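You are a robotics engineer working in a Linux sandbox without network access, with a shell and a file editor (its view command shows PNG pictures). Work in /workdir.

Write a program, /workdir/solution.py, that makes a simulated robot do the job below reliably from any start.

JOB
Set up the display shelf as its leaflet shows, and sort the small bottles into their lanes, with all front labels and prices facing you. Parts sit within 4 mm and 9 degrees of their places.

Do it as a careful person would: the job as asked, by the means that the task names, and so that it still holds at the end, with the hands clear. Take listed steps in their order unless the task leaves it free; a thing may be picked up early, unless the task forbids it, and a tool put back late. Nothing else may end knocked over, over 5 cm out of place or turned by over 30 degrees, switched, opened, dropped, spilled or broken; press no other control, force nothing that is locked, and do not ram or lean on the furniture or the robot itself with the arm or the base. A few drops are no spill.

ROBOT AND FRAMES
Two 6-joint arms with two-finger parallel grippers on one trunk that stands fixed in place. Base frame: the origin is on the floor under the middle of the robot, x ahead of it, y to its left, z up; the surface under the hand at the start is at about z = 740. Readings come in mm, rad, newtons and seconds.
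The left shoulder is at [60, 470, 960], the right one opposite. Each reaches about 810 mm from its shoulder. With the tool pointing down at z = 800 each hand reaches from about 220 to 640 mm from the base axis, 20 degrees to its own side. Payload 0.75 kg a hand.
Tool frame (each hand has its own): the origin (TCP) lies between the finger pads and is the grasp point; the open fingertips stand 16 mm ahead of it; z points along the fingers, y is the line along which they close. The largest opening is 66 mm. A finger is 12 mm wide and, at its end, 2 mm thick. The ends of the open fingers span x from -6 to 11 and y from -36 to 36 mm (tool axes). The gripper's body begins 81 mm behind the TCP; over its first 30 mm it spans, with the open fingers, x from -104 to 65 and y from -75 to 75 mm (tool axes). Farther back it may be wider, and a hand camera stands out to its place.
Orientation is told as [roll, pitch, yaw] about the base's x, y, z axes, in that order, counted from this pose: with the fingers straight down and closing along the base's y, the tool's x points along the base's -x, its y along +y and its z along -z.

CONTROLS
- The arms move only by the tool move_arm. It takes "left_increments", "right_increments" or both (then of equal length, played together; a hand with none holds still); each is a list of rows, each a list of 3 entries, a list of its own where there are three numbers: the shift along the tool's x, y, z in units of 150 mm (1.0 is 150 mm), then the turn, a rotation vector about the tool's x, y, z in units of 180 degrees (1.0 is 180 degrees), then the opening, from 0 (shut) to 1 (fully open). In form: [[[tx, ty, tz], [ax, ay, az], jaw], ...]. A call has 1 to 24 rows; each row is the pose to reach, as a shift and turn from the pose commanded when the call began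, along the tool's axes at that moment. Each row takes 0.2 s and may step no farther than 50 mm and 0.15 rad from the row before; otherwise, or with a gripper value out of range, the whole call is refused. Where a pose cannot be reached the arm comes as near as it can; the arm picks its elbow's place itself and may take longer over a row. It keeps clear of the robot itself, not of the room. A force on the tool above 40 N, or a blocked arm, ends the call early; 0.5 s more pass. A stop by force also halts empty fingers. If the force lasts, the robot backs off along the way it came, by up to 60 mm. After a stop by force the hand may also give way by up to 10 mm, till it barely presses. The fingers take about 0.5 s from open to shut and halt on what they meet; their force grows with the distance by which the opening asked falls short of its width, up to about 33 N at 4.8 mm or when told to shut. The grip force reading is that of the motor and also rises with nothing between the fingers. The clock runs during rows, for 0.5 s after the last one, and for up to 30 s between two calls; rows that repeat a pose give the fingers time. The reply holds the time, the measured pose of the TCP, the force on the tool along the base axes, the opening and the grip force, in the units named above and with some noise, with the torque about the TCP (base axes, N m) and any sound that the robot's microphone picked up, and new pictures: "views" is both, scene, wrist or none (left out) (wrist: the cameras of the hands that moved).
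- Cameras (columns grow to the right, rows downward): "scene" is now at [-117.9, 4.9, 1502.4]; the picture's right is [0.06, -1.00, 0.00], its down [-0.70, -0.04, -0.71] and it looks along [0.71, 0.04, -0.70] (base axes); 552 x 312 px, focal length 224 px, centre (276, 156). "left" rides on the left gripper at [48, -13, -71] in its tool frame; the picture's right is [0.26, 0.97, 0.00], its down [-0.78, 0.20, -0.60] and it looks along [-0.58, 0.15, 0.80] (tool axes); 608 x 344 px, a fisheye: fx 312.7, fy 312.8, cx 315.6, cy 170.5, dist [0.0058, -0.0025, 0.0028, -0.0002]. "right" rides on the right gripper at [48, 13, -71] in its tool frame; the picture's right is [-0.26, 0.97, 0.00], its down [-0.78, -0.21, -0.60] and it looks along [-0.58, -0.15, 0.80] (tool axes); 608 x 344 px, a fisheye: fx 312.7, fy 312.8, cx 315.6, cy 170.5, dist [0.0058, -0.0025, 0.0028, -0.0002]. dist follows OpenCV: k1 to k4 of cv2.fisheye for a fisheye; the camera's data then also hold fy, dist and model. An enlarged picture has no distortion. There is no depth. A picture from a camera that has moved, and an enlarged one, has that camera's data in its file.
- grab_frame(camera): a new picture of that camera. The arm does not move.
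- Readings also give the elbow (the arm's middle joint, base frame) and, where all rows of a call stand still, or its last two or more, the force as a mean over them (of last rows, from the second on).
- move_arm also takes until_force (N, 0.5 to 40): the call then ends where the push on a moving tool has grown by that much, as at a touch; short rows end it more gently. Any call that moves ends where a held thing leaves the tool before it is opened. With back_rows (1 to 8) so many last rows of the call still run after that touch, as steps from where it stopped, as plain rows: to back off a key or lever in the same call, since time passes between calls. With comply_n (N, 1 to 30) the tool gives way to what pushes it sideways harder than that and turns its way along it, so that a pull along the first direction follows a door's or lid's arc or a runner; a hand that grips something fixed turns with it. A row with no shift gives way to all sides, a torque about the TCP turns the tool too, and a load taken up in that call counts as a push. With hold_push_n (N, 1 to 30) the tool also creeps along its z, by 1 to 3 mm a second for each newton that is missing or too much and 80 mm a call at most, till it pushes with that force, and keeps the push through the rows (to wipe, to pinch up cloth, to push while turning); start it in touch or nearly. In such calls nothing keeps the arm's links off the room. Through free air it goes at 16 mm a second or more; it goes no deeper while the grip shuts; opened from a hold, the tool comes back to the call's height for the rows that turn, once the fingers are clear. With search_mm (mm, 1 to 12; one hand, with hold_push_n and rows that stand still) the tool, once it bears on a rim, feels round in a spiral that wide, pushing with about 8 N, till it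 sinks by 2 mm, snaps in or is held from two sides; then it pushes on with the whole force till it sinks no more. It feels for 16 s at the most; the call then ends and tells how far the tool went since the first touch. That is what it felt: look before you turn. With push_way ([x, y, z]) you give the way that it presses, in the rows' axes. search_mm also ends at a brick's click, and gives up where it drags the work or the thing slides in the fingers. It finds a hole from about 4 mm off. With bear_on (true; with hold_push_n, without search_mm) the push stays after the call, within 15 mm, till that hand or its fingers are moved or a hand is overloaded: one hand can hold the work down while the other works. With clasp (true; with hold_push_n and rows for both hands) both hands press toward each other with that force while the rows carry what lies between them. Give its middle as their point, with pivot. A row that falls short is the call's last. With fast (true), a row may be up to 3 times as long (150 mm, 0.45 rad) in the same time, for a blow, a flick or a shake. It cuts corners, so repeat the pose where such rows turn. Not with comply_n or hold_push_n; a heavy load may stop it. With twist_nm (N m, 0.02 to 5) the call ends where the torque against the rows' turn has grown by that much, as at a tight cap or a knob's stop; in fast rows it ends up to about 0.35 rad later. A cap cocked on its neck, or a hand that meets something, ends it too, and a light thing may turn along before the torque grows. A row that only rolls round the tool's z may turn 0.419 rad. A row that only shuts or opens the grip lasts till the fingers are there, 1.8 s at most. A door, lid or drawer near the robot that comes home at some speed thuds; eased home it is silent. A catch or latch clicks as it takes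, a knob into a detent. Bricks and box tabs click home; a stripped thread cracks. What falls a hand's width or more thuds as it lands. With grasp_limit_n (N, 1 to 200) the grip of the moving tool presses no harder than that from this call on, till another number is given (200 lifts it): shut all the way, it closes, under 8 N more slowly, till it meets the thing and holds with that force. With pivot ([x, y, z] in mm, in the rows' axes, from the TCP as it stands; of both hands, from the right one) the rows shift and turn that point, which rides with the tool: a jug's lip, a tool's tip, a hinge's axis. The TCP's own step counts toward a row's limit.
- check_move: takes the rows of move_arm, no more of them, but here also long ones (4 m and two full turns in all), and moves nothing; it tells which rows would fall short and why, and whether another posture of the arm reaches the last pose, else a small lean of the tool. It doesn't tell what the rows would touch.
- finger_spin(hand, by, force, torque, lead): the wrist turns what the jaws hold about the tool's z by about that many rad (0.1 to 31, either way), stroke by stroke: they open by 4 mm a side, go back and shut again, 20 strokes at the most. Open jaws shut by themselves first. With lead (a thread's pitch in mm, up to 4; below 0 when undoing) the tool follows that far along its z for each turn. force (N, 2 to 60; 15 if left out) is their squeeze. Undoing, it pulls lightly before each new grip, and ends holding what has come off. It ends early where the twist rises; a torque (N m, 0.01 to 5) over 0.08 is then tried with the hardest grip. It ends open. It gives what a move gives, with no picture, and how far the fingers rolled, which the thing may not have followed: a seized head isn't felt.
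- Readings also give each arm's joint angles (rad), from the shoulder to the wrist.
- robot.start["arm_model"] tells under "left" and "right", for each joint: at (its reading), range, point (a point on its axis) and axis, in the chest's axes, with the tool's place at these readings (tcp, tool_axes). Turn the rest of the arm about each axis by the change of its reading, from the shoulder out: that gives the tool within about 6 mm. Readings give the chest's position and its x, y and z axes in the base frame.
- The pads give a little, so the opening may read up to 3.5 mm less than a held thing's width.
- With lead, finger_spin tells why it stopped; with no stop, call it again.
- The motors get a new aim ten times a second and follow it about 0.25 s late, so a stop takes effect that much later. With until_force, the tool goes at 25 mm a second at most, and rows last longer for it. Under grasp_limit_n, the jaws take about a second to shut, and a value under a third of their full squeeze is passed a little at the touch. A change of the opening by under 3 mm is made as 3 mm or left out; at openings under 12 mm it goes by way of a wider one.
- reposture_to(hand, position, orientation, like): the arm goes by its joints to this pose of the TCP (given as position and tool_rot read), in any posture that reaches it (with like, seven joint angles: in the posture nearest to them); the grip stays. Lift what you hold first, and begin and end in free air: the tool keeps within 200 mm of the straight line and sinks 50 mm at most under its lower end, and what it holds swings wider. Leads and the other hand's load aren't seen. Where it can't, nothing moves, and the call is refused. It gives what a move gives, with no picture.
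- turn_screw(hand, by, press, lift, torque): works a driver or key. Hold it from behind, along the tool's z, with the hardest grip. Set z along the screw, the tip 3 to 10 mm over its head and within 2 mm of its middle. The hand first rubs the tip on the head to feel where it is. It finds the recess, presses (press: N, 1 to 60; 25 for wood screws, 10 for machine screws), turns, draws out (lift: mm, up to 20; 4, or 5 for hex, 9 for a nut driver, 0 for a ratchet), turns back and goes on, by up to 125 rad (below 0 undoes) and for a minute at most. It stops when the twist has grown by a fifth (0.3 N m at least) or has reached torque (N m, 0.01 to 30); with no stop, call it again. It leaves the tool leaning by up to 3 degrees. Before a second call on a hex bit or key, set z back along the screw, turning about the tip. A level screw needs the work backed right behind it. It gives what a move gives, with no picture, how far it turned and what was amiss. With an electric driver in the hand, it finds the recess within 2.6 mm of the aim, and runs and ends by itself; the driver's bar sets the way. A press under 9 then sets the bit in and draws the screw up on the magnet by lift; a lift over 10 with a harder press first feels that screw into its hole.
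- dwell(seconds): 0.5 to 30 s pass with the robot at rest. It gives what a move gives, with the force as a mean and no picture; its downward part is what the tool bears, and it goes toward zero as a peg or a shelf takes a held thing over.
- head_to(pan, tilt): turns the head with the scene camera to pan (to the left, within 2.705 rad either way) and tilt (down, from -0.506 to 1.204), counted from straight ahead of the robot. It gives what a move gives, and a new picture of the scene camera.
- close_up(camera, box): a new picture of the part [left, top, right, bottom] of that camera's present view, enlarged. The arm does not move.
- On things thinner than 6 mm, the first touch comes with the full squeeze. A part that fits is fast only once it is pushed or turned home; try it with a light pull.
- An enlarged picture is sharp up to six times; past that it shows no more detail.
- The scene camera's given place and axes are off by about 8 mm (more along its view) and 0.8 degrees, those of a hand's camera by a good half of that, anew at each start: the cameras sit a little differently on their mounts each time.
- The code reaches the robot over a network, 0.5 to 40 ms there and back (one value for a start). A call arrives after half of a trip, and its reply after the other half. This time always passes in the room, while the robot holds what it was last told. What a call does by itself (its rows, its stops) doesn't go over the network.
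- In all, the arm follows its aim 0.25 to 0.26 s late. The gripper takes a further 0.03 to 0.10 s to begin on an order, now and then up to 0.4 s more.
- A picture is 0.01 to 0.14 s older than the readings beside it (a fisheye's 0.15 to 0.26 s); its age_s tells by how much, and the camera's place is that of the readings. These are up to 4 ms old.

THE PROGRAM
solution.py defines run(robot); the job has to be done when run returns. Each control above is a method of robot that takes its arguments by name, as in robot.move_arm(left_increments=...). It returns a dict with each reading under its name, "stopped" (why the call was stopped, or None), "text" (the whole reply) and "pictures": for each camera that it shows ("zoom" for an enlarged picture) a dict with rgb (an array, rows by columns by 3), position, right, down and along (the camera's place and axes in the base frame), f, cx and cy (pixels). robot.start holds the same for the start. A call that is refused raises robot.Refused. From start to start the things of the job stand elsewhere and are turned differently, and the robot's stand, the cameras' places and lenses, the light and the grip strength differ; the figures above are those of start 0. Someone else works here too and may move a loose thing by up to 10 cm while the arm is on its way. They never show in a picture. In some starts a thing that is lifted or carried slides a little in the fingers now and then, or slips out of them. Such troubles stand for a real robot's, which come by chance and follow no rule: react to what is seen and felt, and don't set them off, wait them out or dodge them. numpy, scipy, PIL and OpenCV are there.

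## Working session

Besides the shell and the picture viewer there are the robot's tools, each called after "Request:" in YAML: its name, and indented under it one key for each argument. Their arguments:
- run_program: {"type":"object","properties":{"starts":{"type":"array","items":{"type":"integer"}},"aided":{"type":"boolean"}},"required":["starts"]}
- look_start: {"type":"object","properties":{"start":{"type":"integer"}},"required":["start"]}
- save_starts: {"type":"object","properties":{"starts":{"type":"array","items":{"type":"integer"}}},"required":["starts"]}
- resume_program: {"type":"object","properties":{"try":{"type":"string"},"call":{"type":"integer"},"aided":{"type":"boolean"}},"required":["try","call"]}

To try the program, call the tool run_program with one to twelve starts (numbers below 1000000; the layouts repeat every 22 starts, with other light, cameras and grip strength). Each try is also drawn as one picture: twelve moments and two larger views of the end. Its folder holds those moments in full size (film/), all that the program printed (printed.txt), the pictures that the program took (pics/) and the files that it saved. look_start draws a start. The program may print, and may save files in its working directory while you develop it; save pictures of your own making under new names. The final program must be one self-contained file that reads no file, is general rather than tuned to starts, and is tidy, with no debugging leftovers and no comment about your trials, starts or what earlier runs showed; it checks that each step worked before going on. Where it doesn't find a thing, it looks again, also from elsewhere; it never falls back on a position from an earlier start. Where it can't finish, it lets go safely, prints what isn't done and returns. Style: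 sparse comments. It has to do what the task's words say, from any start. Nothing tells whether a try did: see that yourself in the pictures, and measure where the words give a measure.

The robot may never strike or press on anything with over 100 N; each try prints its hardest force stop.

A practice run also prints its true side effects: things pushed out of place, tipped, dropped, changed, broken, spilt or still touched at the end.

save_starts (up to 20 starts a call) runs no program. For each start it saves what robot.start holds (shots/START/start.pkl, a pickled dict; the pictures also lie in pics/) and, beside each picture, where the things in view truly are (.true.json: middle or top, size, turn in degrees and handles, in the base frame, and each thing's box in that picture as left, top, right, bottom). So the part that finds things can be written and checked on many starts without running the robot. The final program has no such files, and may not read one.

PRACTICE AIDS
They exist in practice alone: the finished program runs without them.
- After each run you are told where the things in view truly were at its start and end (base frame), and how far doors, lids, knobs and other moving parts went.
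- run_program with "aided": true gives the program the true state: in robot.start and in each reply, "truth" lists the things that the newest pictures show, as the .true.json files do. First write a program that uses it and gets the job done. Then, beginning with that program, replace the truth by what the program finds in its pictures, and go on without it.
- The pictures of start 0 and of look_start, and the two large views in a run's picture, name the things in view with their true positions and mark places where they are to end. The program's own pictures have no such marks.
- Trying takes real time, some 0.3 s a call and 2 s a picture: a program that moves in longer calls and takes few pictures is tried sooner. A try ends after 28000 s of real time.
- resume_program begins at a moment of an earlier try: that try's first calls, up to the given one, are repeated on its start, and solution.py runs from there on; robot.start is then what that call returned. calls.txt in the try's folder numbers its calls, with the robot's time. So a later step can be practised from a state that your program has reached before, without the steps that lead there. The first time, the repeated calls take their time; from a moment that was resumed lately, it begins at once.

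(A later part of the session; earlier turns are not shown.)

```bash
cd /workdir; sed -n 1,420p src/g_job.py
```

```text
# ---------------------------------------------------------------- handling

SLIDE, CREEP = spread(1, 0.1, 7, 0.1, 3, 0.2), spread(0.3, 0.1, 0.7, 0.12, 0.5, 0.15)


def grip_axes(part):
    """A frame between the pads, in a held part's axes: y is across the pads and z is the way that it would slide."""
    down = -part.parent.T[2, :3]
    return inv(part.local) @ pose(*PADS) @ about("y", np.arctan2(down[0], down[2]))


def barely_held(part):
    return apply(inv(part.local), PADS)[2] > (part.shape.high[2] - 1 if part.kind.flat else part.kind.cap[2] + 9)


def wander(part):
    """How a part may be off when it is left alone: a plate within its slot's plane, a bottle on its floor."""
    if part.kind.flat:
        return spread(2, 6, 4, 2, 12, 0.8) if part.crooked else spread(0.3, 2, 2, 1.5, 0.7, 0.2)
    return spread(3, 3, 3, 1.5, 1.5, 3) if part.fallen else spread(2, 2, 0.3, 0.5, 0.5, 3)


def holding_at(part, seat, offset):
    """The hand's pose that has a held part at an offset from its seat.

    A plate's free end keeps off the slot's end. A bottle is aimed short, as the arm gives outward on setting it down.
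    """
    hold = inv(part.local)
    if part.kind.flat:
        return seat.at(offset) @ pose(y=np.clip(hold[1, 3] / 130, -0.8, 0.8)) @ hold
    return pose(*0.7 * unit((part.parent.base.T - seat.T)[:2, 3])) @ seat.at(offset) @ hold


def sits(part, seat, distance, degrees):
    middle = pose(z=part.shape.high[2] / 2)
    off, angle = apart(part.T @ middle, seat.T @ middle)
    return off < distance and angle < degrees * DEG


def pinched(kind, local):
    """A part's pose in the hand, once the fingers have centred it and squared it to their pads."""
    if kind.flat:
        pivot = PADS - local[:3, 0] * apply(inv(local), PADS)[0]
        turn = np.cross(local[:3, 0], (0, np.sign(local[1, 0]), 0))
    else:
        pivot, turn = apply(local, kind.cap), np.cross(local[:3, 2], local[:3, 2] * (1, 0, 1))
    return pose(*pivot * (1, 0, 1), turn=turn) @ pose(*-pivot) @ local


def hover(part, hand):
    """The hand's pose lifted till its fingertips are clear above a part."""
    tips = apply(hand, finger_shape(0).edges[:, 0])[:, 2].min()
    return pose(z=np.clip(apply(part.T, part.shape.skin)[:, 2].max() + 14 - tips, 25, 70)) @ hand


class Handler:
    """Moves the hands, and picks up and puts down parts."""

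    def __init__(self, site):
        self.site, self.arms, self.resting = site, site.arms, set()

    def clear_view(self):
        for arm in self.arms:
            here = arm.hand.T[:2, 3]
            arm.go(pose(*here - 80 * unit(here - arm.shoulder[:2, 3]), 1080) @ DOWN, free=False)
            arm.go(arm.rest, free=False)
            arm.anchor()
            self.resting.add(arm)

    def travel(self, arm, goal, margins=(18, 10, 4)):
        """Moves an empty hand to a pose, with the other arm out of the way."""
        if goal is not arm.rest:
            self.rest(*(other for other in self.arms if other is not arm))
            self.resting.discard(arm)
        relief = Relief(self.site.things())
        for margin in margins:
            path = find_path(arm, arm.hand.T, goal, arm.hand.shape.skin, relief, margin)
            if path:
                for waypoint in legs(arm, path + [goal]):
                    arm.go(waypoint, 1.0 if margin > 15 else 0.5)
                return
        raise Trouble(f"the {arm.side} hand has no free way")

    def rest(self, *arms):
        for arm in arms:
            if arm not in self.resting:
                self.travel(arm, arm.rest)
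                arm.anchor()
                self.resting.add(arm)

    def calibrate(self, arm):
        """Looks at the fingers and the shelf from several postures, which shows the arm's and its camera's errors."""
        site, side = self.site, np.sign(arm.shoulder[1, 3])
        views = [(-70, 110, 190, 0, -5), (-10, 170, 160, -70, 0), (-60, 40, 150, 25, 0), (-70, 120, 110, -40, 25),
                 (-40, 130, 130, -20, -15), (-90, 150, 170, -30, 10), (-50, 90, 210, 10, 0)]
        seen = 0
        for x, y, z, spin, tilt in views:
            goal = site.fixtures["shelf"].T @ pose(x, side * y, z) @ about("z", side * spin * DEG)
            goal = goal @ about("y", -tilt * DEG) @ DOWN
            for _ in range(8):
                if arm.solve(goal[None])[1][0] < 0.12:
                    away = unit(goal[:3, 3] - arm.shoulder[:3, 3])
                    goal[:3, :3] = pose(turn=np.cross(away, (0, 0, 0.12)))[:3, :3] @ goal[:3, :3]
                    goal[:2, 3] -= 12 * away[:2]
            margin = 25 if seen else 45
            goals = raised(goal, range(0, 100, 10))
            free = Relief(site.things()).admits(arm, goals, arm.hand.shape.skin, margin)
            if not free.any():
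                continue
            self.travel(arm, goals[free.argmax()], (margin, margin - 8))
            shot = site.hand_shot(arm)
            fingers = fit(shot, [arm.hand], lambda: [(arm.hand.shape, arm.hand.T)], 0.5) or 0
            seen += (site.fit(shot, site.landmarks(), 0.6) or 0) >= 0.6 and fingers >= 0.5
            if seen == 4:
                return
        if seen < 2:
            raise Trouble(f"the {arm.side} hand's camera does not find the shelf")

    def settle(self, arm, goal, points, tolerance, tries=5):
        """Corrects the hand till these points of it are where the goal has them; height counts less."""
        for _ in range(tries):
            off = norm((apply(goal, points) - apply(arm.hand.T, points)) * (1, 1, 0.45), axis=-1).max()
            if off < tolerance and apart(goal, arm.hand.T)[1] < 1.5 * DEG:
                break
            arm.go(goal, 0.35)

    def misses(self, arm, part, *leeway):
        """Looks at a part with the head's and the hand's camera; tells whether it is missing where it should show."""
        shots = [self.site.scene_shot(part), self.site.hand_look(arm)]
        return self.site.spot(shots[::-1] if part.fallen else shots, part, *leeway) is False

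    def advance(self, hop):
        if hop.part.fallen and hop.seat:
            self.drag(hop.arm, hop.part, hop.grasp, hop.seat.T @ inv(hop.part.T))
        elif hop.arm.held is None:
            self.pick(hop.arm, hop.part, hop.grasp, hop.hold)
        elif hangs_over(hop.part, hop.seat) or self.carry(hop.arm, hop.seat):
            self.put(hop.arm, hop.seat)

    def reach(self, arm, part, grasp, opening):
        """Puts the open fingers round a part, unless a closer look calls for a new plan."""
        planned, arm.opening = part.T @ grasp, opening
        arm.picks.append(planned)
        self.travel(arm, hover(part, planned))
        part.loosen(wander(part) if part.fallen else spread(0.5, 0.5, 0.1, 0.1, 0.1, 0.3))
        if self.misses(arm, part, wander(part) if part.fallen or part.crooked else spread(3, 3, 0.1, 0.1, 0.1, 4)):
            self.site.parts.remove(part)
            raise Trouble(f"the {part.name} is not where it was")
        distance, angle = apart(part.T @ grasp, planned)
        if distance > (4 if part.fallen else 8) or angle > 10 * DEG:
            return False
        self.settle(arm, hover(part, part.T @ grasp), (0, 0, 10), 3.0)
        self.settle(arm, part.T @ grasp, (0, 0, 10), 1.5, 2 if part.fallen else 5)
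        return True

    def drag(self, arm, part, grasp, move):
        if self.reach(arm, part, grasp, FULL_OPENING):
            try:
                arm.grip(30, 15)
                arm.go(move @ arm.hand.T, 0.2, free=False)
            finally:
                part.reset(arm.hand.T @ inv(grasp), wander(part))
                arm.grip(FULL_OPENING)
            arm.go(hover(part, arm.hand.T), 0.2, free=False)

    def pick(self, arm, part, grasp, hold):
        kind, fallen = part.kind, part.fallen
        if not self.reach(arm, part, grasp, approach_opening(kind, grasp)):
            return
        try:
            if not arm.squeeze(kind):
                raise Trouble(f"the fingers missed the {part.name}")
        except Trouble:
            self.back_off(arm, part)
            self.site.parts.remove(part)
            raise
        arm.held, part.origin, part.crooked = part, self.site.seat_under(part), False
        part.reset(pinched(kind, inv(arm.hand.T) @ part.T), np.zeros(6), arm.hand)
        part.loosen(spread(1, 0.6, 1, 0.7, 1.5, 0.4 if kind.flat else 1.5), inv(part.local))
        if fallen:
            self.swing_up(arm, hold)
        arm.go(pose(z=30) @ arm.hand.T, 0.25, free=False)
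        self.look_at_held(arm)
        if barely_held(part):
            self.put(arm, part.origin)

    def swing_up(self, arm, hold):
        """Raises a fallen bottle in a grip so light that it turns upright between the pads."""
        part = arm.held
        poses, grasps = swing(part.T, inv(part.local), hold)
        part.origin = Seat(None, pose(z=self.site.floor_at(part.T) - part.T[2, 3]) @ upright(part.T),
                           TABLE_APPROACH, BOTTLE_PLAY)
        forces = [3, 5, 8]
        arm.squeeze(part.kind, forces.pop())
        for T, grasp in zip(poses[1:], grasps[1:]):
            arm.go(T @ grasp, 0.3, free=False)
            self.find_swung(arm)
            while forces and lean_of(part.T) > lean_of(T) + 14 * DEG:
                arm.squeeze(part.kind, forces.pop())
                self.find_swung(arm)
        arm.squeeze(part.kind)

    def find_swung(self, arm):
        """Finds how far a held part has turned between the pads."""
        site, part = self.site, arm.held
        shots, axes = [site.scene_shot(part, border=40), site.hand_look(arm)], grip_axes(part)
        part.loosen(SLIDE if part.kind.flat else spread(1, 0.1, 2, 1, 7, 2), axes)
        before = site.belief.save()
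        outcomes = [(0.8, before)]
        for angle in np.arange(-45, 46, 15) * DEG:
            part.local = part.local @ axes @ about("y", angle) @ inv(axes)
            share = sum(site.fit(shot, [part], 0.5) or 0 for shot in shots)
            outcomes.append((share - 0.15 * abs(angle), site.belief.save()))
            site.belief.restore(before)
        site.belief.restore(max(outcomes, key=lambda outcome: outcome[0])[1])

    def look_at_held(self, arm):
        part = arm.held
        part.loosen(CREEP * (1 if part.kind.flat else 2), grip_axes(part))
        if arm.width < arm.opening + 0.8 or self.misses(arm, part, SLIDE, grip_axes(part), 0.3):
            raise Trouble(f"the {part.name} is not seen in the fingers")

    def carry(self, arm, seat):
        """Brings a held part over a seat; tells whether it stayed as it was in the fingers."""
        part, held = arm.held, arm.held.local
        for margin in (18, 12, 8):
            path = carry_path(arm, part.kind, arm.hand.T, inv(held), seat, Relief(self.site.things(part)), margin)
            for waypoint in legs(arm, path or []):
                arm.go(waypoint, 0.7 if margin > 10 else 0.4)
                self.look_at_held(arm)
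                if apart(held, part.local)[0] > 6 or apart(held, part.local)[1] > 8 * DEG:
                    return False
            if path:
                return True
        raise Trouble(f"there is no free way for the {part.name}")

    def put(self, arm, seat):
        """Lines a held part up and lowers it. A plate that does not go in is tried a little to each side."""
        part = arm.held
        allowed = np.array((3.5, 7, 3.5) if part.kind.flat else (1.8, 1.8, 4.5) if seat.holder else (9, 9, 4.5))
        way_in = seat.approach[1:][-2 if hangs_over(part, seat) else 0:]
        nudges = [(0, 0), (0, 1.5), (0, -1.5), (-2, 0), (2, 0), (0, 3), (0, -3)] if part.kind.flat else 5 * [(0, 0)]
        for attempt, nudge in enumerate(nudges):
            shift = np.abs(seat.local[:3, :2]) @ nudge
            for offset in seat.approach[-2:] if attempt else way_in:
                self.line_up(arm, seat, shift + offset, 2.0)
                self.look_at_held(arm)
                self.line_up(arm, seat, shift + offset, 1.0 if offset is seat.approach[-1] else 2.0)
            slack = min(attempt, 4) * np.array((0.4, 0.4, 0.7 if part.kind.flat else 0.4))
            if (self.lower(arm, seat, shift) < allowed + slack).all():
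                return self.release(arm, seat)
            arm.go(pose(z=seat.approach[-2][2] - foot_error(part, seat)[:, 2].min()) @ arm.hand.T, 0.25, free=False)
            part.loosen(spread(0.7, 0.1, 2, 0.3, 2.5, 0.2), grip_axes(part))
            self.look_at_held(arm)
        raise Trouble(f"the {part.name} does not go into its place")

    def line_up(self, arm, seat, offset, tolerance):
        part = arm.held
        self.settle(arm, holding_at(part, seat, offset), apply(part.local, foot_of(part)), tolerance, 7)

    def lower(self, arm, seat, shift):
        """Lowers a held part in stages till it holds the hand back; gives how far it then is off its seat."""
        part, left, aim = arm.held, seat.approach[-1][2], 0
        for _ in range(7):
            aim = max(left - 12, aim - 4 if aim < 0 else -4)
            goal = holding_at(part, seat, shift + (0, 0, aim))
            arm.go(goal, 0.15, free=False)
            lag = (arm.hand.T - goal)[2, 3]
            if aim > 10:
                self.look_at_held(arm)
            left = foot_error(part, seat)[:, 2].mean()
            if lag > 10.5 or (lag > 3 and left < (2 if part.kind.flat else 4.5)):
                break
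        self.look_at_held(arm)
        error = foot_error(part, seat)
        return np.r_[np.abs(error[:, :2]).max(0), max(left, *error[:, 2])]

    def release(self, arm, seat):
        part, arm.held = arm.held, None
        base = np.eye(4) if seat.holder is None else seat.holder.T
        part.reset(inv(base) @ part.T, spread(1.5, 1.5, 1.5, 2, 2, 2), seat.holder)
        part.pin(seat.holder, seat.local, seat.play)
        if seat.holder is self.site.fixtures["shelf"]:
            self.site.shelved.add(part.kind)
        arm.go(arm.hand.T, free=False)
        self.back_off(arm, part)
        if self.misses(arm, part, wander(part)):
            self.site.parts.remove(part)
            raise Trouble(f"the {part.name} did not stay where it was put")

    def back_off(self, arm, part):
        above = part.shape.skin[part.shape.skin[:, 2] > apply(inv(part.T) @ arm.hand.T, PADS)[2]]
        width = 2 * np.abs(apply(inv(arm.hand.T) @ part.T, above)[:, 1]).max(initial=arm.width / 2)
        arm.grip(np.clip(width + (8 if part.kind.flat else 14), approach_opening(part.kind), FULL_OPENING))
        arm.go(hover(part, arm.hand.T), 0.35)

    def let_go(self, arm):
        part, arm.held = arm.held, None
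        part.reset(part.T, UPRIGHT)
        self.back_off(arm, part)


def legs(arm, path):
    return [waypoint for last, waypoint in zip([arm.hand.T] + path, path) if not np.allclose(last, waypoint, atol=1e-3)]


# ---------------------------------------------------------------- the job

def both_ways(kind, seats):
    return [seat.turned(angle) for seat in seats for angle in (0, np.pi)[:1 + kind.reversible]]


@dataclass(eq=False)
class Step:
    kind: Kind
    seat: Seat
    place: str
    part: Part = None

    @property
    def stage(self):
        return "bottles" if not self.kind.flat else "tickets" if self.kind in TICKETS else self.kind.name

    def met_by(self, part, distance, degrees):
        seats = both_ways(self.kind, [self.seat])
        return not part.crooked and any(sits(part, seat, distance, degrees) for seat in seats)

    def blocked_by(self, part):
        """Whether a bottle stands in the lane in front of this step's place, or one of another kind on it."""
        if self.kind.flat or part.kind.flat or isinstance(part.parent, Hand):
            return False
        (x, y), (depth, lane) = (inv(self.seat.holder.T) @ part.T)[:2, 3], self.seat.local[:2, 3]
        return 0 < x < depth + (-30 if part.kind is self.kind else 30) and abs(y - lane) < LANE / 2


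class Job:
    def __init__(self, robot):
        self.site = Site(robot)
        self.arms, self.handler, self.steps, self.dropped = self.site.arms, Handler(self.site), [], set()

    def run(self):
        self.handler.clear_view()
        complete = self.site.search(self.site.overview())
        if "shelf" not in self.site.fixtures or self.site.order is None:
            complete = self.look_around()
        if "shelf" not in self.site.fixtures or self.site.order is None:
            raise Trouble("the shelf or its leaflet is not to be found")
        for arm in self.arms:
            self.handler.calibrate(arm)
        if not complete:
            self.look_around()
        self.steps = self.leaflet_steps()
        for _ in range(2 * len(self.steps)):
            if self.pending():
                step = self.pending()[0]
                self.do(step)
                if all(other.stage != step.stage for other in self.pending()):
                    self.review()

    def pending(self):
        return [step for step in self.steps if not step.part]

    def leaflet_steps(self):
        """Within each of the leaflet's steps the place farthest from the stock comes first."""
        site, shelf = self.site, self.site.fixtures["shelf"]
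        dividers = [Step(DIVIDER, site.slots(DIVIDER)[lane], f"right of lane {lane + 1}") for lane in range(3)]
        guard = [Step(GUARD, site.slots(GUARD)[0], "in its slot")]
        tickets, bottles = [], []
        for lane, k in enumerate(site.order):
            tickets.append(Step(TICKETS[k], site.slots(TICKETS[k])[lane], f"at lane {lane + 1}"))
            for x, row in zip(BOTTLE_XS, ("back", "middle", "front")):
                seat = Seat(shelf, pose(x, LANES[lane], DECK) @ pose(*BOTTLES[k].origin), LANE_APPROACH, BOTTLE_PLAY)
                bottles.append(Step(BOTTLES[k], seat, f"in the {row} of lane {lane + 1}"))
        for group, name in ((dividers, "divider stand"), (tickets, "ticket stand")):
            group.sort(key=lambda step: -apart(step.seat.T, site.fixtures.get(name, shelf).T)[0])
        return dividers + guard + tickets + bottles

    def relays(self, part):
        """Free seats where a part can be set down for a new grip: slots for plates, bare table for bottles."""
        site = self.site
        if part.kind.flat:
            aim = self.pending()[0].seat
            return both_ways(part.kind, [seat for seat in site.slots(part.kind)
                                         if site.is_free(seat.T, part) and apart(seat.T, aim.T)[0] > 15])
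        places = np.array([pose(*place) for place in site.bare]).reshape(-1, 4, 4)
        places = places[Relief(site.things(part)).clears(places, np.array([(0, 0, 61)]), 60)]
        chosen = {norm(places[:, :2, 3] - (290, y), axis=1).argmin() for y in (-160, 0, 160) if len(places)}
        places = [places[k] @ turn for k in chosen for turn in turns_on(0, range(0, 360, 30))]
        places += [part.origin.T] if isinstance(part.parent, Hand) else []
        return [Seat(None, place, TABLE_APPROACH, BOTTLE_PLAY) for place in places]

    def plan(self, part, goals=None, without=None):
        """The next hop toward the goals or, without goals, onto any relay seat."""
        relays, relief, eye = self.relays(part), Relief(self.site.things(part, without)), self.site.camera.T[:3, 3]
        if part.fallen:
            return cheapest([plan_raising(self.arms, part, relief, eye), plan_dragging(self.arms, part, relief)])
        if goals is None:
            goals, relays = relays, []
        return plan_hop(self.arms, part, goals, relays, relief, eye) if goals else None

    def choose(self, step, parts):
        """The next hop. Bottles in front of the place are taken out first, and so are neighbours that hem a part in."""
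        arm, goals = self.carrier(), both_ways(step.kind, [step.seat])
        ahead = list(filter(step.blocked_by, self.site.parts))
        if arm:
            if ahead or arm.held.kind is not step.kind or not self.site.is_free(step.seat.T, arm.held):
                goals = [seat for seat in self.relays(arm.held) if apart(seat.T, arm.held.origin.T)[0] > 60]
            return self.plan(arm.held, goals)
        if ahead:
            parts, goals = [max(ahead, key=lambda part: apart(part.T, step.seat.T)[0])], None
        parts = [part for part in parts if part.fallen or step.met_by(part, 30, 360)] or parts
        hop = cheapest(self.plan(part, goals) for part in parts)
        if hop:
            return hop
        pairs = [(part, other) for part in parts for other in self.loose() if 0 < apart(part.T, other.T)[0] < 180]
        pairs = [(part, other) for part, other in pairs if self.plan(part, goals, other)] or pairs
        return cheapest(self.plan(other) for _, other in pairs)
```

```bash
cd /workdir; sed -n 420,560p src/g_job.py; cat dev/dropplate.py; cat dev/debug.py; cat cv.sh
```

```text
    def loose(self):
        return [part for part in self.site.parts if all(part is not step.part for step in self.steps)]

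    def carrier(self):
        return next((arm for arm in self.arms if arm.held), None)

    def do(self, step):
        """Works on a step through its troubles, unless an earlier step turns out to be undone.

        After every second trouble the part is gripped anew.
        """
        for arm in self.arms:
            arm.picks.clear()
        for attempt in range(8):
            try:
                if attempt:
                    self.recover()
                if step is not self.pending()[0]:
                    return
                if attempt % 2 == 0:
                    self.set_aside()
                return self.bring(step)
            except Trouble as trouble:
                print(f"Trouble: {trouble}.")
        raise Trouble(f"the {step.kind.name} does not get {step.place}")

    def bring(self, step):
        """Plans and makes one move after another till a part sits in the step's place."""
        for moves in range(16):
            allowed = 3.5 if step.kind.flat else min(1.9 + 0.07 * moves, 2.8)
            parts = [] if self.carrier() else [part for part in self.loose() if part.kind is step.kind]
            step.part = next((part for part in parts if step.met_by(part, allowed, 6)), None)
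            if step.part:
                return
            hop = self.choose(step, parts)
            if not hop:
                break
            for other in self.steps:
                if other.part is hop.part:
                    other.part = None
            self.handler.advance(hop)
        raise Trouble(f"no {step.kind.name} can be brought {step.place}")

    def set_aside(self):
        """Puts what a hand holds on a relay seat."""
        for _ in range(4):
            hop = self.carrier() and self.plan(self.carrier().held)
            if hop:
                self.handler.advance(hop)

    def recover(self):
        """Feels whether a held part is still there; with empty hands, checks everything."""
        arm = self.carrier()
        if arm:
            part = arm.held
            if arm.squeeze(part.kind):
                return self.handler.find_swung(arm)
            self.dropped.add(part.kind)
            try:
                self.handler.let_go(arm)
                self.handler.rest(arm)
            finally:
                self.lose(part)
        self.review()
        for kind in filter(self.site.lacks, self.dropped):
            raise Trouble(f"the {kind.name} slipped out and is not to be found")

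    def lose(self, part):
        """A bottle that has slipped out is searched for anew; a plate is first looked for on the slot under it."""
        if not part.kind.flat:
            return self.site.parts.remove(part)
        seat, part.crooked = self.site.seat_under(part), True
        part.reset(seat.local @ pose(z=4), wander(part), seat.holder)

    def review(self):
        """Checks every part with the arms out of the way, and searches for those that are gone."""
        site = self.site
        self.handler.rest(*self.arms)
        waiting = list(site.parts)
        while waiting:
            group = [part for part in waiting if apart(part.T, waiting[0].T)[0] < 220]
            shot = site.scene_shot(*group)
            for part in group:
                waiting.remove(part)
                if part.fallen or site.spot([shot], part, wander(part)) is False:
                    site.parts.remove(part)
        for step in self.steps:
            if step.part not in site.parts or not step.met_by(step.part, 5 if step.kind.flat else 3, 7.5):
                step.part = None
        if any(map(site.lacks, STOCK)):
            self.look_around()

    def look_around(self):
        """Searches with the head's camera, and then with the hands' cameras from above."""
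        site = self.site
        self.handler.rest(*self.arms)
        if site.search(site.overview(), bool(self.steps)):
            return True
        for arm, (x, y, spin) in itertools.product(self.arms, ((480, 420, 0), (440, 200, -40), (280, 300, 0))):
            side = np.sign(arm.shoulder[1, 3])
            self.handler.travel(arm, pose(x, side * y, 1040) @ about("z", side * spin * DEG) @ about("y", 0.1) @ DOWN)
            if site.search(site.hand_look(arm), bool(self.steps)):
                return True
        return False

    def leave(self):
        """Sets down what a hand still holds, as low as it can, and clears the hands."""
        for arm in self.arms:
            if arm.held:
                part = arm.held
                lower = raised(arm.hand.T, range(0, -300, -3))
                points = np.vstack([arm.hand.shape.skin, apply(part.local, part.shape.skin)])
                free = Relief(self.site.things(part)).admits(arm, lower, points, 0)
                arm.go(lower[max(free.argmin() - 1, 0)], 0.3, free=False)
                self.handler.let_go(arm)
        self.handler.rest(*self.arms)


def run(robot):
    job = Job(robot)
    for stage in (job.run, job.set_aside, job.leave):
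        try:
            stage()
        except (Trouble, robot.Refused, np.linalg.LinAlgError) as trouble:
            print(f"Stopped: {trouble}.")
    undone = [f"the {step.kind.name} {step.place}" for step in job.pending()] if job.steps else ["the whole job"]
    print(f"Not done: {', '.join(undone)}." if undone else "The display is set up.")

_steps = Job.leaflet_steps; _T = dict(n=0, rng=None)
def _few(job):
    _T['rng'] = np.random.default_rng(int(abs(job.site.camera.T[0, 3]) * 1000))
    return [s for s in _steps(job) if s.kind in KINDS_DROPPED]
Job.leaflet_steps = _few
_wrap(Job, 'do', None, lambda job, step: _T.update(n=0))
def _drop(c, r, h, arm, part, grasp, hold):
    rng = _T['rng']
    if arm.held is None or _T['n'] >= DROPS: return
    _T['n'] += 1
    off = 0, rng.uniform(5, 11) * np.sign((part.T[:3, 1] @ (arm.shoulder - part.T)[:3, 3])), rng.uniform(-4, 2)
    dbg('PRINT Tr DROP', part.name, np.round(off, 1), foot_error(part, part.origin).ravel(), true_err(part))
    arm.go(part.T @ pose(*off) @ inv(part.local), 0.3, free=False)
    arm.grip(12); arm.grip(30); arm.robot.dwell(seconds=1.0); arm.go(pose(-8, 0, 25) @ arm.hand.T, 0.5, free=False)
    raise Trouble('dropped')
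_wrap(Handler, 'pick', _drop)
KINDS_DROPPED, DROPS = [GUARD], 4


# ================================================================ dev only
import pickle, traceback, os, sys
np.set_printoptions(suppress=True, precision=1, linewidth=200)
_LOG = open('log.txt', 'w', buffering=1); _S = dict(n=0, t=0., truth=[], shots=0, site=None, t0=time.time())
os.makedirs('snap', exist_ok=True)
def dbg(*a): print('[%d %.0f]' % (_S['n'], _S['t']), *a, file=_LOG)
def lean_of(T): return np.arccos(np.clip(T[2, 2], -1, 1))
def six(T): return np.r_[T[:3, 3], turn_of(T) / DEG]
class Spy:
    def __init__(s, r): s.r, s.start, s.Refused = r, r.start, r.Refused
    def __getattr__(s, name):
        def call(**k):
            _S['n'] += 1
            r = getattr(s.r, name)(**k); _S['t'] = r.get('time', _S['t']); _S['last'] = r
            if r.get('truth'): _S['truth'] = r['truth']
            if r.get('stopped') or any(w in r['text'] for w in ('reach', 'sound', 'thud', 'heard')): dbg('TEXT', r['stopped'], [l for l in r['text'].split('\n') if not l.startswith(('left_', 'right_', 'chest', 'head', 'time'))])
            return r
        return call
def true_err(part):
    c = apply(part.T, (0, 0, part.shape.high[2] / 2)); w = part.name.split()
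    ts = [t for t in _S['truth'] if w[0] in t['name'] and ('ticket' in t['name']) == ('ticket' in part.name)]
    if not ts: return ''
    t = min(ts, key=lambda t: norm(c - t['centre']))
    if norm(c - t['centre']) > 25: return ''
    return 'est-true %s yaw %.0f tilt %.0f/%s' % (c - t['centre'], (yaw_of(part.T) / DEG - t['yaw'] - 90 + 180) % 360 - 180, lean_of(part.T) / DEG, t.get('tilt'))
def _wrap(cls, name, after=None, before=None):
    f = getattr(cls, name)
    def g(*a, **k):
        c = before(*a, **k) if before else None
        r = f(*a, **k)
        if after: after(c, r, *a, **k)
        return r
    setattr(cls, name, g)
def _snap(shot):
    s = _S['site']
    if s is None or not hasattr(shot, 'id'): return
    fr = list(s.fixtures.values()) + s.parts
    pickle.dump(dict(f=shot.f, centre=shot.centre, cam=shot.camera.T, name=shot.camera.name, things=[(t.name, t.T) for t in fr], truth=_S['truth'], q={a.side: (a.hand.q, a.way, a.camera.local, a.shoulder) for a in s.arms},
        arms=[(a.side, a.hand.T, a.width, [T for _, T in a.bodies()], fr.index(a.held) if a.held in fr else None) for a in s.arms]), open('snap/%d.pkl' % shot.id, 'wb'))
def _shot(c, shot, site, *a, **k):
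    _S['site'] = site; shot.id = _S['n'] if shot.size[0] < 700 else 10000 + _S['n']
    cv2.imwrite('snap/%d.png' % shot.id, shot.rgb[..., ::-1].astype(np.uint8)); _snap(shot)
_wrap(Site, 'close_up', _shot); _wrap(Site, 'overview', _shot)
_fit = fit
def fit(shot, things, bodies, least, keep=True):
    A = inv(shot.camera.T) @ things[0].T; C = shot.camera.T; t = time.process_time()
    r = _fit(shot, things, bodies, least)
    d = six(inv(A) @ inv(shot.camera.T) @ things[0].T) if len(things) == 1 else six(inv(C) @ shot.camera.T)
    if keep:
        dbg('   fit', shot.camera.name, things[0].name if len(things) == 1 else '%d things' % len(things), r and round(r, 2), *(['FAIL'] if r is None or r < least else [d]), true_err(things[0]) if isinstance(things[0], Part) else '', '%.1fs' % (time.process_time() - t))
        _snap(shot)
    return r
def _go(c, r, arm, goal, pace=1., free=True, **k):
    dbg('      go', arm.side, goal[:3, 3].round(), 'err', arm.hand.T[:3, 3] - goal[:3, 3], turn_of(arm.hand.T @ inv(goal)) / DEG, 'w', arm.width, '' if free else 'F%s' % _S['last'].get(arm.side + '_force'))
_wrap(Arm, 'go', _go)
_wrap(Arm, 'grip', lambda c, r, arm, o, *a, **k: dbg('   grip', arm.side, o, arm.width, _S['last'].get(arm.side + '_finger_force'), 'shift', six(inv(c) @ arm.hand.T)), lambda arm, *a, **k: arm.hand.T)
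_wrap(Handler, 'pick', None, lambda job, arm, part, grasp, hold: dbg('PICK' + ' FALLEN' * bool(part.fallen), arm.side, part.name, six(part.T).round(), 'tool z', (part.T @ grasp)[:3, 2].round(2).tolist(), 'x', (part.T @ grasp)[:3, 0].round(2).tolist(), 'at', grasp[:3, 3].round(), 'room %.2f' % arm.solve((part.T @ grasp)[None])[1][0]))
_wrap(Handler, 'carry', None, lambda job, arm, seat: dbg('CARRY', arm.side, arm.held.name, six(seat.T).round()))
_wrap(Handler, 'put', None, lambda job, arm, seat: dbg('  put'))
_wrap(Handler, 'look_at_held', lambda L, r, job, arm: (apart(L, arm.held.local)[0] > 4 or apart(L, arm.held.local)[1] > .05) and dbg('SLID', six(inv(L) @ arm.held.local)), lambda job, arm: arm.held.local)
_wrap(Handler, 'release', lambda p, r, job, arm, seat: dbg('DONE', p.name, six(inv(seat.T) @ p.T), true_err(p), 'wall %.0f cpu %.0f' % (time.time() - _S['t0'], time.process_time())),
      lambda job, arm, seat: dbg('   release', foot_error(arm.held, seat).ravel(), six(inv(seat.T) @ arm.held.T)[3:]) or arm.held)
_wrap(Handler, 'find_swung', lambda L, r, h, arm: dbg('SWUNG', six(inv(L) @ arm.held.local), 'lean %.0f' % (lean_of(arm.held.T) / DEG), 'pads', apply(inv(arm.held.local), PADS), true_err(arm.held)), lambda h, arm: arm.held.local)
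_wrap(Handler, 'drag', lambda c, r, h, arm, part, *a: dbg('DRAGGED FALLEN', six(part.T).round(), true_err(part)), lambda h, arm, part, grasp, move: dbg('DRAG FALLEN', arm.side, part.name, six(part.T).round(), grasp[:3, 3].round(), 'to', six(move @ part.T).round()))
_wrap(Job, 'plan', lambda t, h, job, part, *a: dbg('  plan', part.name, h and round(h.cost, 1), '%.1fs' % (time.process_time() - t)), lambda *a: time.process_time())
_wrap(Site, 'read_label', lambda y, r, s, shot, p: dbg('   label %.0f doubt %.0f' % ((yaw_of(p.T) - y) / DEG, p.doubt / DEG)), lambda s, shot, p: yaw_of(p.T))
_wrap(Site, 'search', lambda c, r, s, v, *a: dbg('SEARCH', v.id, r, len(s.fixtures), {k.name for k in STOCK if s.lacks(k)}, s.order))
def _rev(c, r, job):
    dbg('REVIEW', ' '.join('%s' % (s.part and '%.1f/%.0f' % min((apart(s.part.T @ pose(z=s.part.shape.high[2] / 2), e.T @ pose(z=s.part.shape.high[2] / 2))[0].round(1), apart(s.part.T, e.T)[1] / DEG) for e in both_ways(s.kind, [s.seat]))) for s in job.steps), 'shelf', six(job.site.fixtures['shelf'].T))
_wrap(Job, 'review', _rev)
_print = print
def print(*a, **k):
    if 'file' not in k: dbg('PRINT', *a)
    if 'file' in k or not str(a[0]).startswith('Trouble'): _print(*(str(x)[:2000 if k else 150] for x in a), **k)
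_run = run
def run(robot):
    try: _run(Spy(robot))
    except Exception: dbg(traceback.format_exc()); _print(traceback.format_exc()[-400:])
#!/bin/bash
# cv.sh RUN name : one line per look (shares, final error) and the events
/workdir/ev.sh $1 "PICK|SLID|DONE|PRINT|TEXT|Trace|Error|SWUNG|fit .* $2" 170 | sed "s/ $2//" | awk '$3=="fit"{ if($1!=n && s){print n s,e; s="";e=""}; n=$1; if(length(s)<50)s=s" "substr($4,1,1)$5; if($0~/est-true/ && $0!~/FAIL/){e=$0; sub(/.*est-true/,"e",e); sub(/ [0-9.]+s$/,"",e)}; next} {if(s)print n s,e; s="";e=""; print}' | sed 's/0\././g; s/ tool z.*\] at/ at/' | cut -c1-${3:-120}
```

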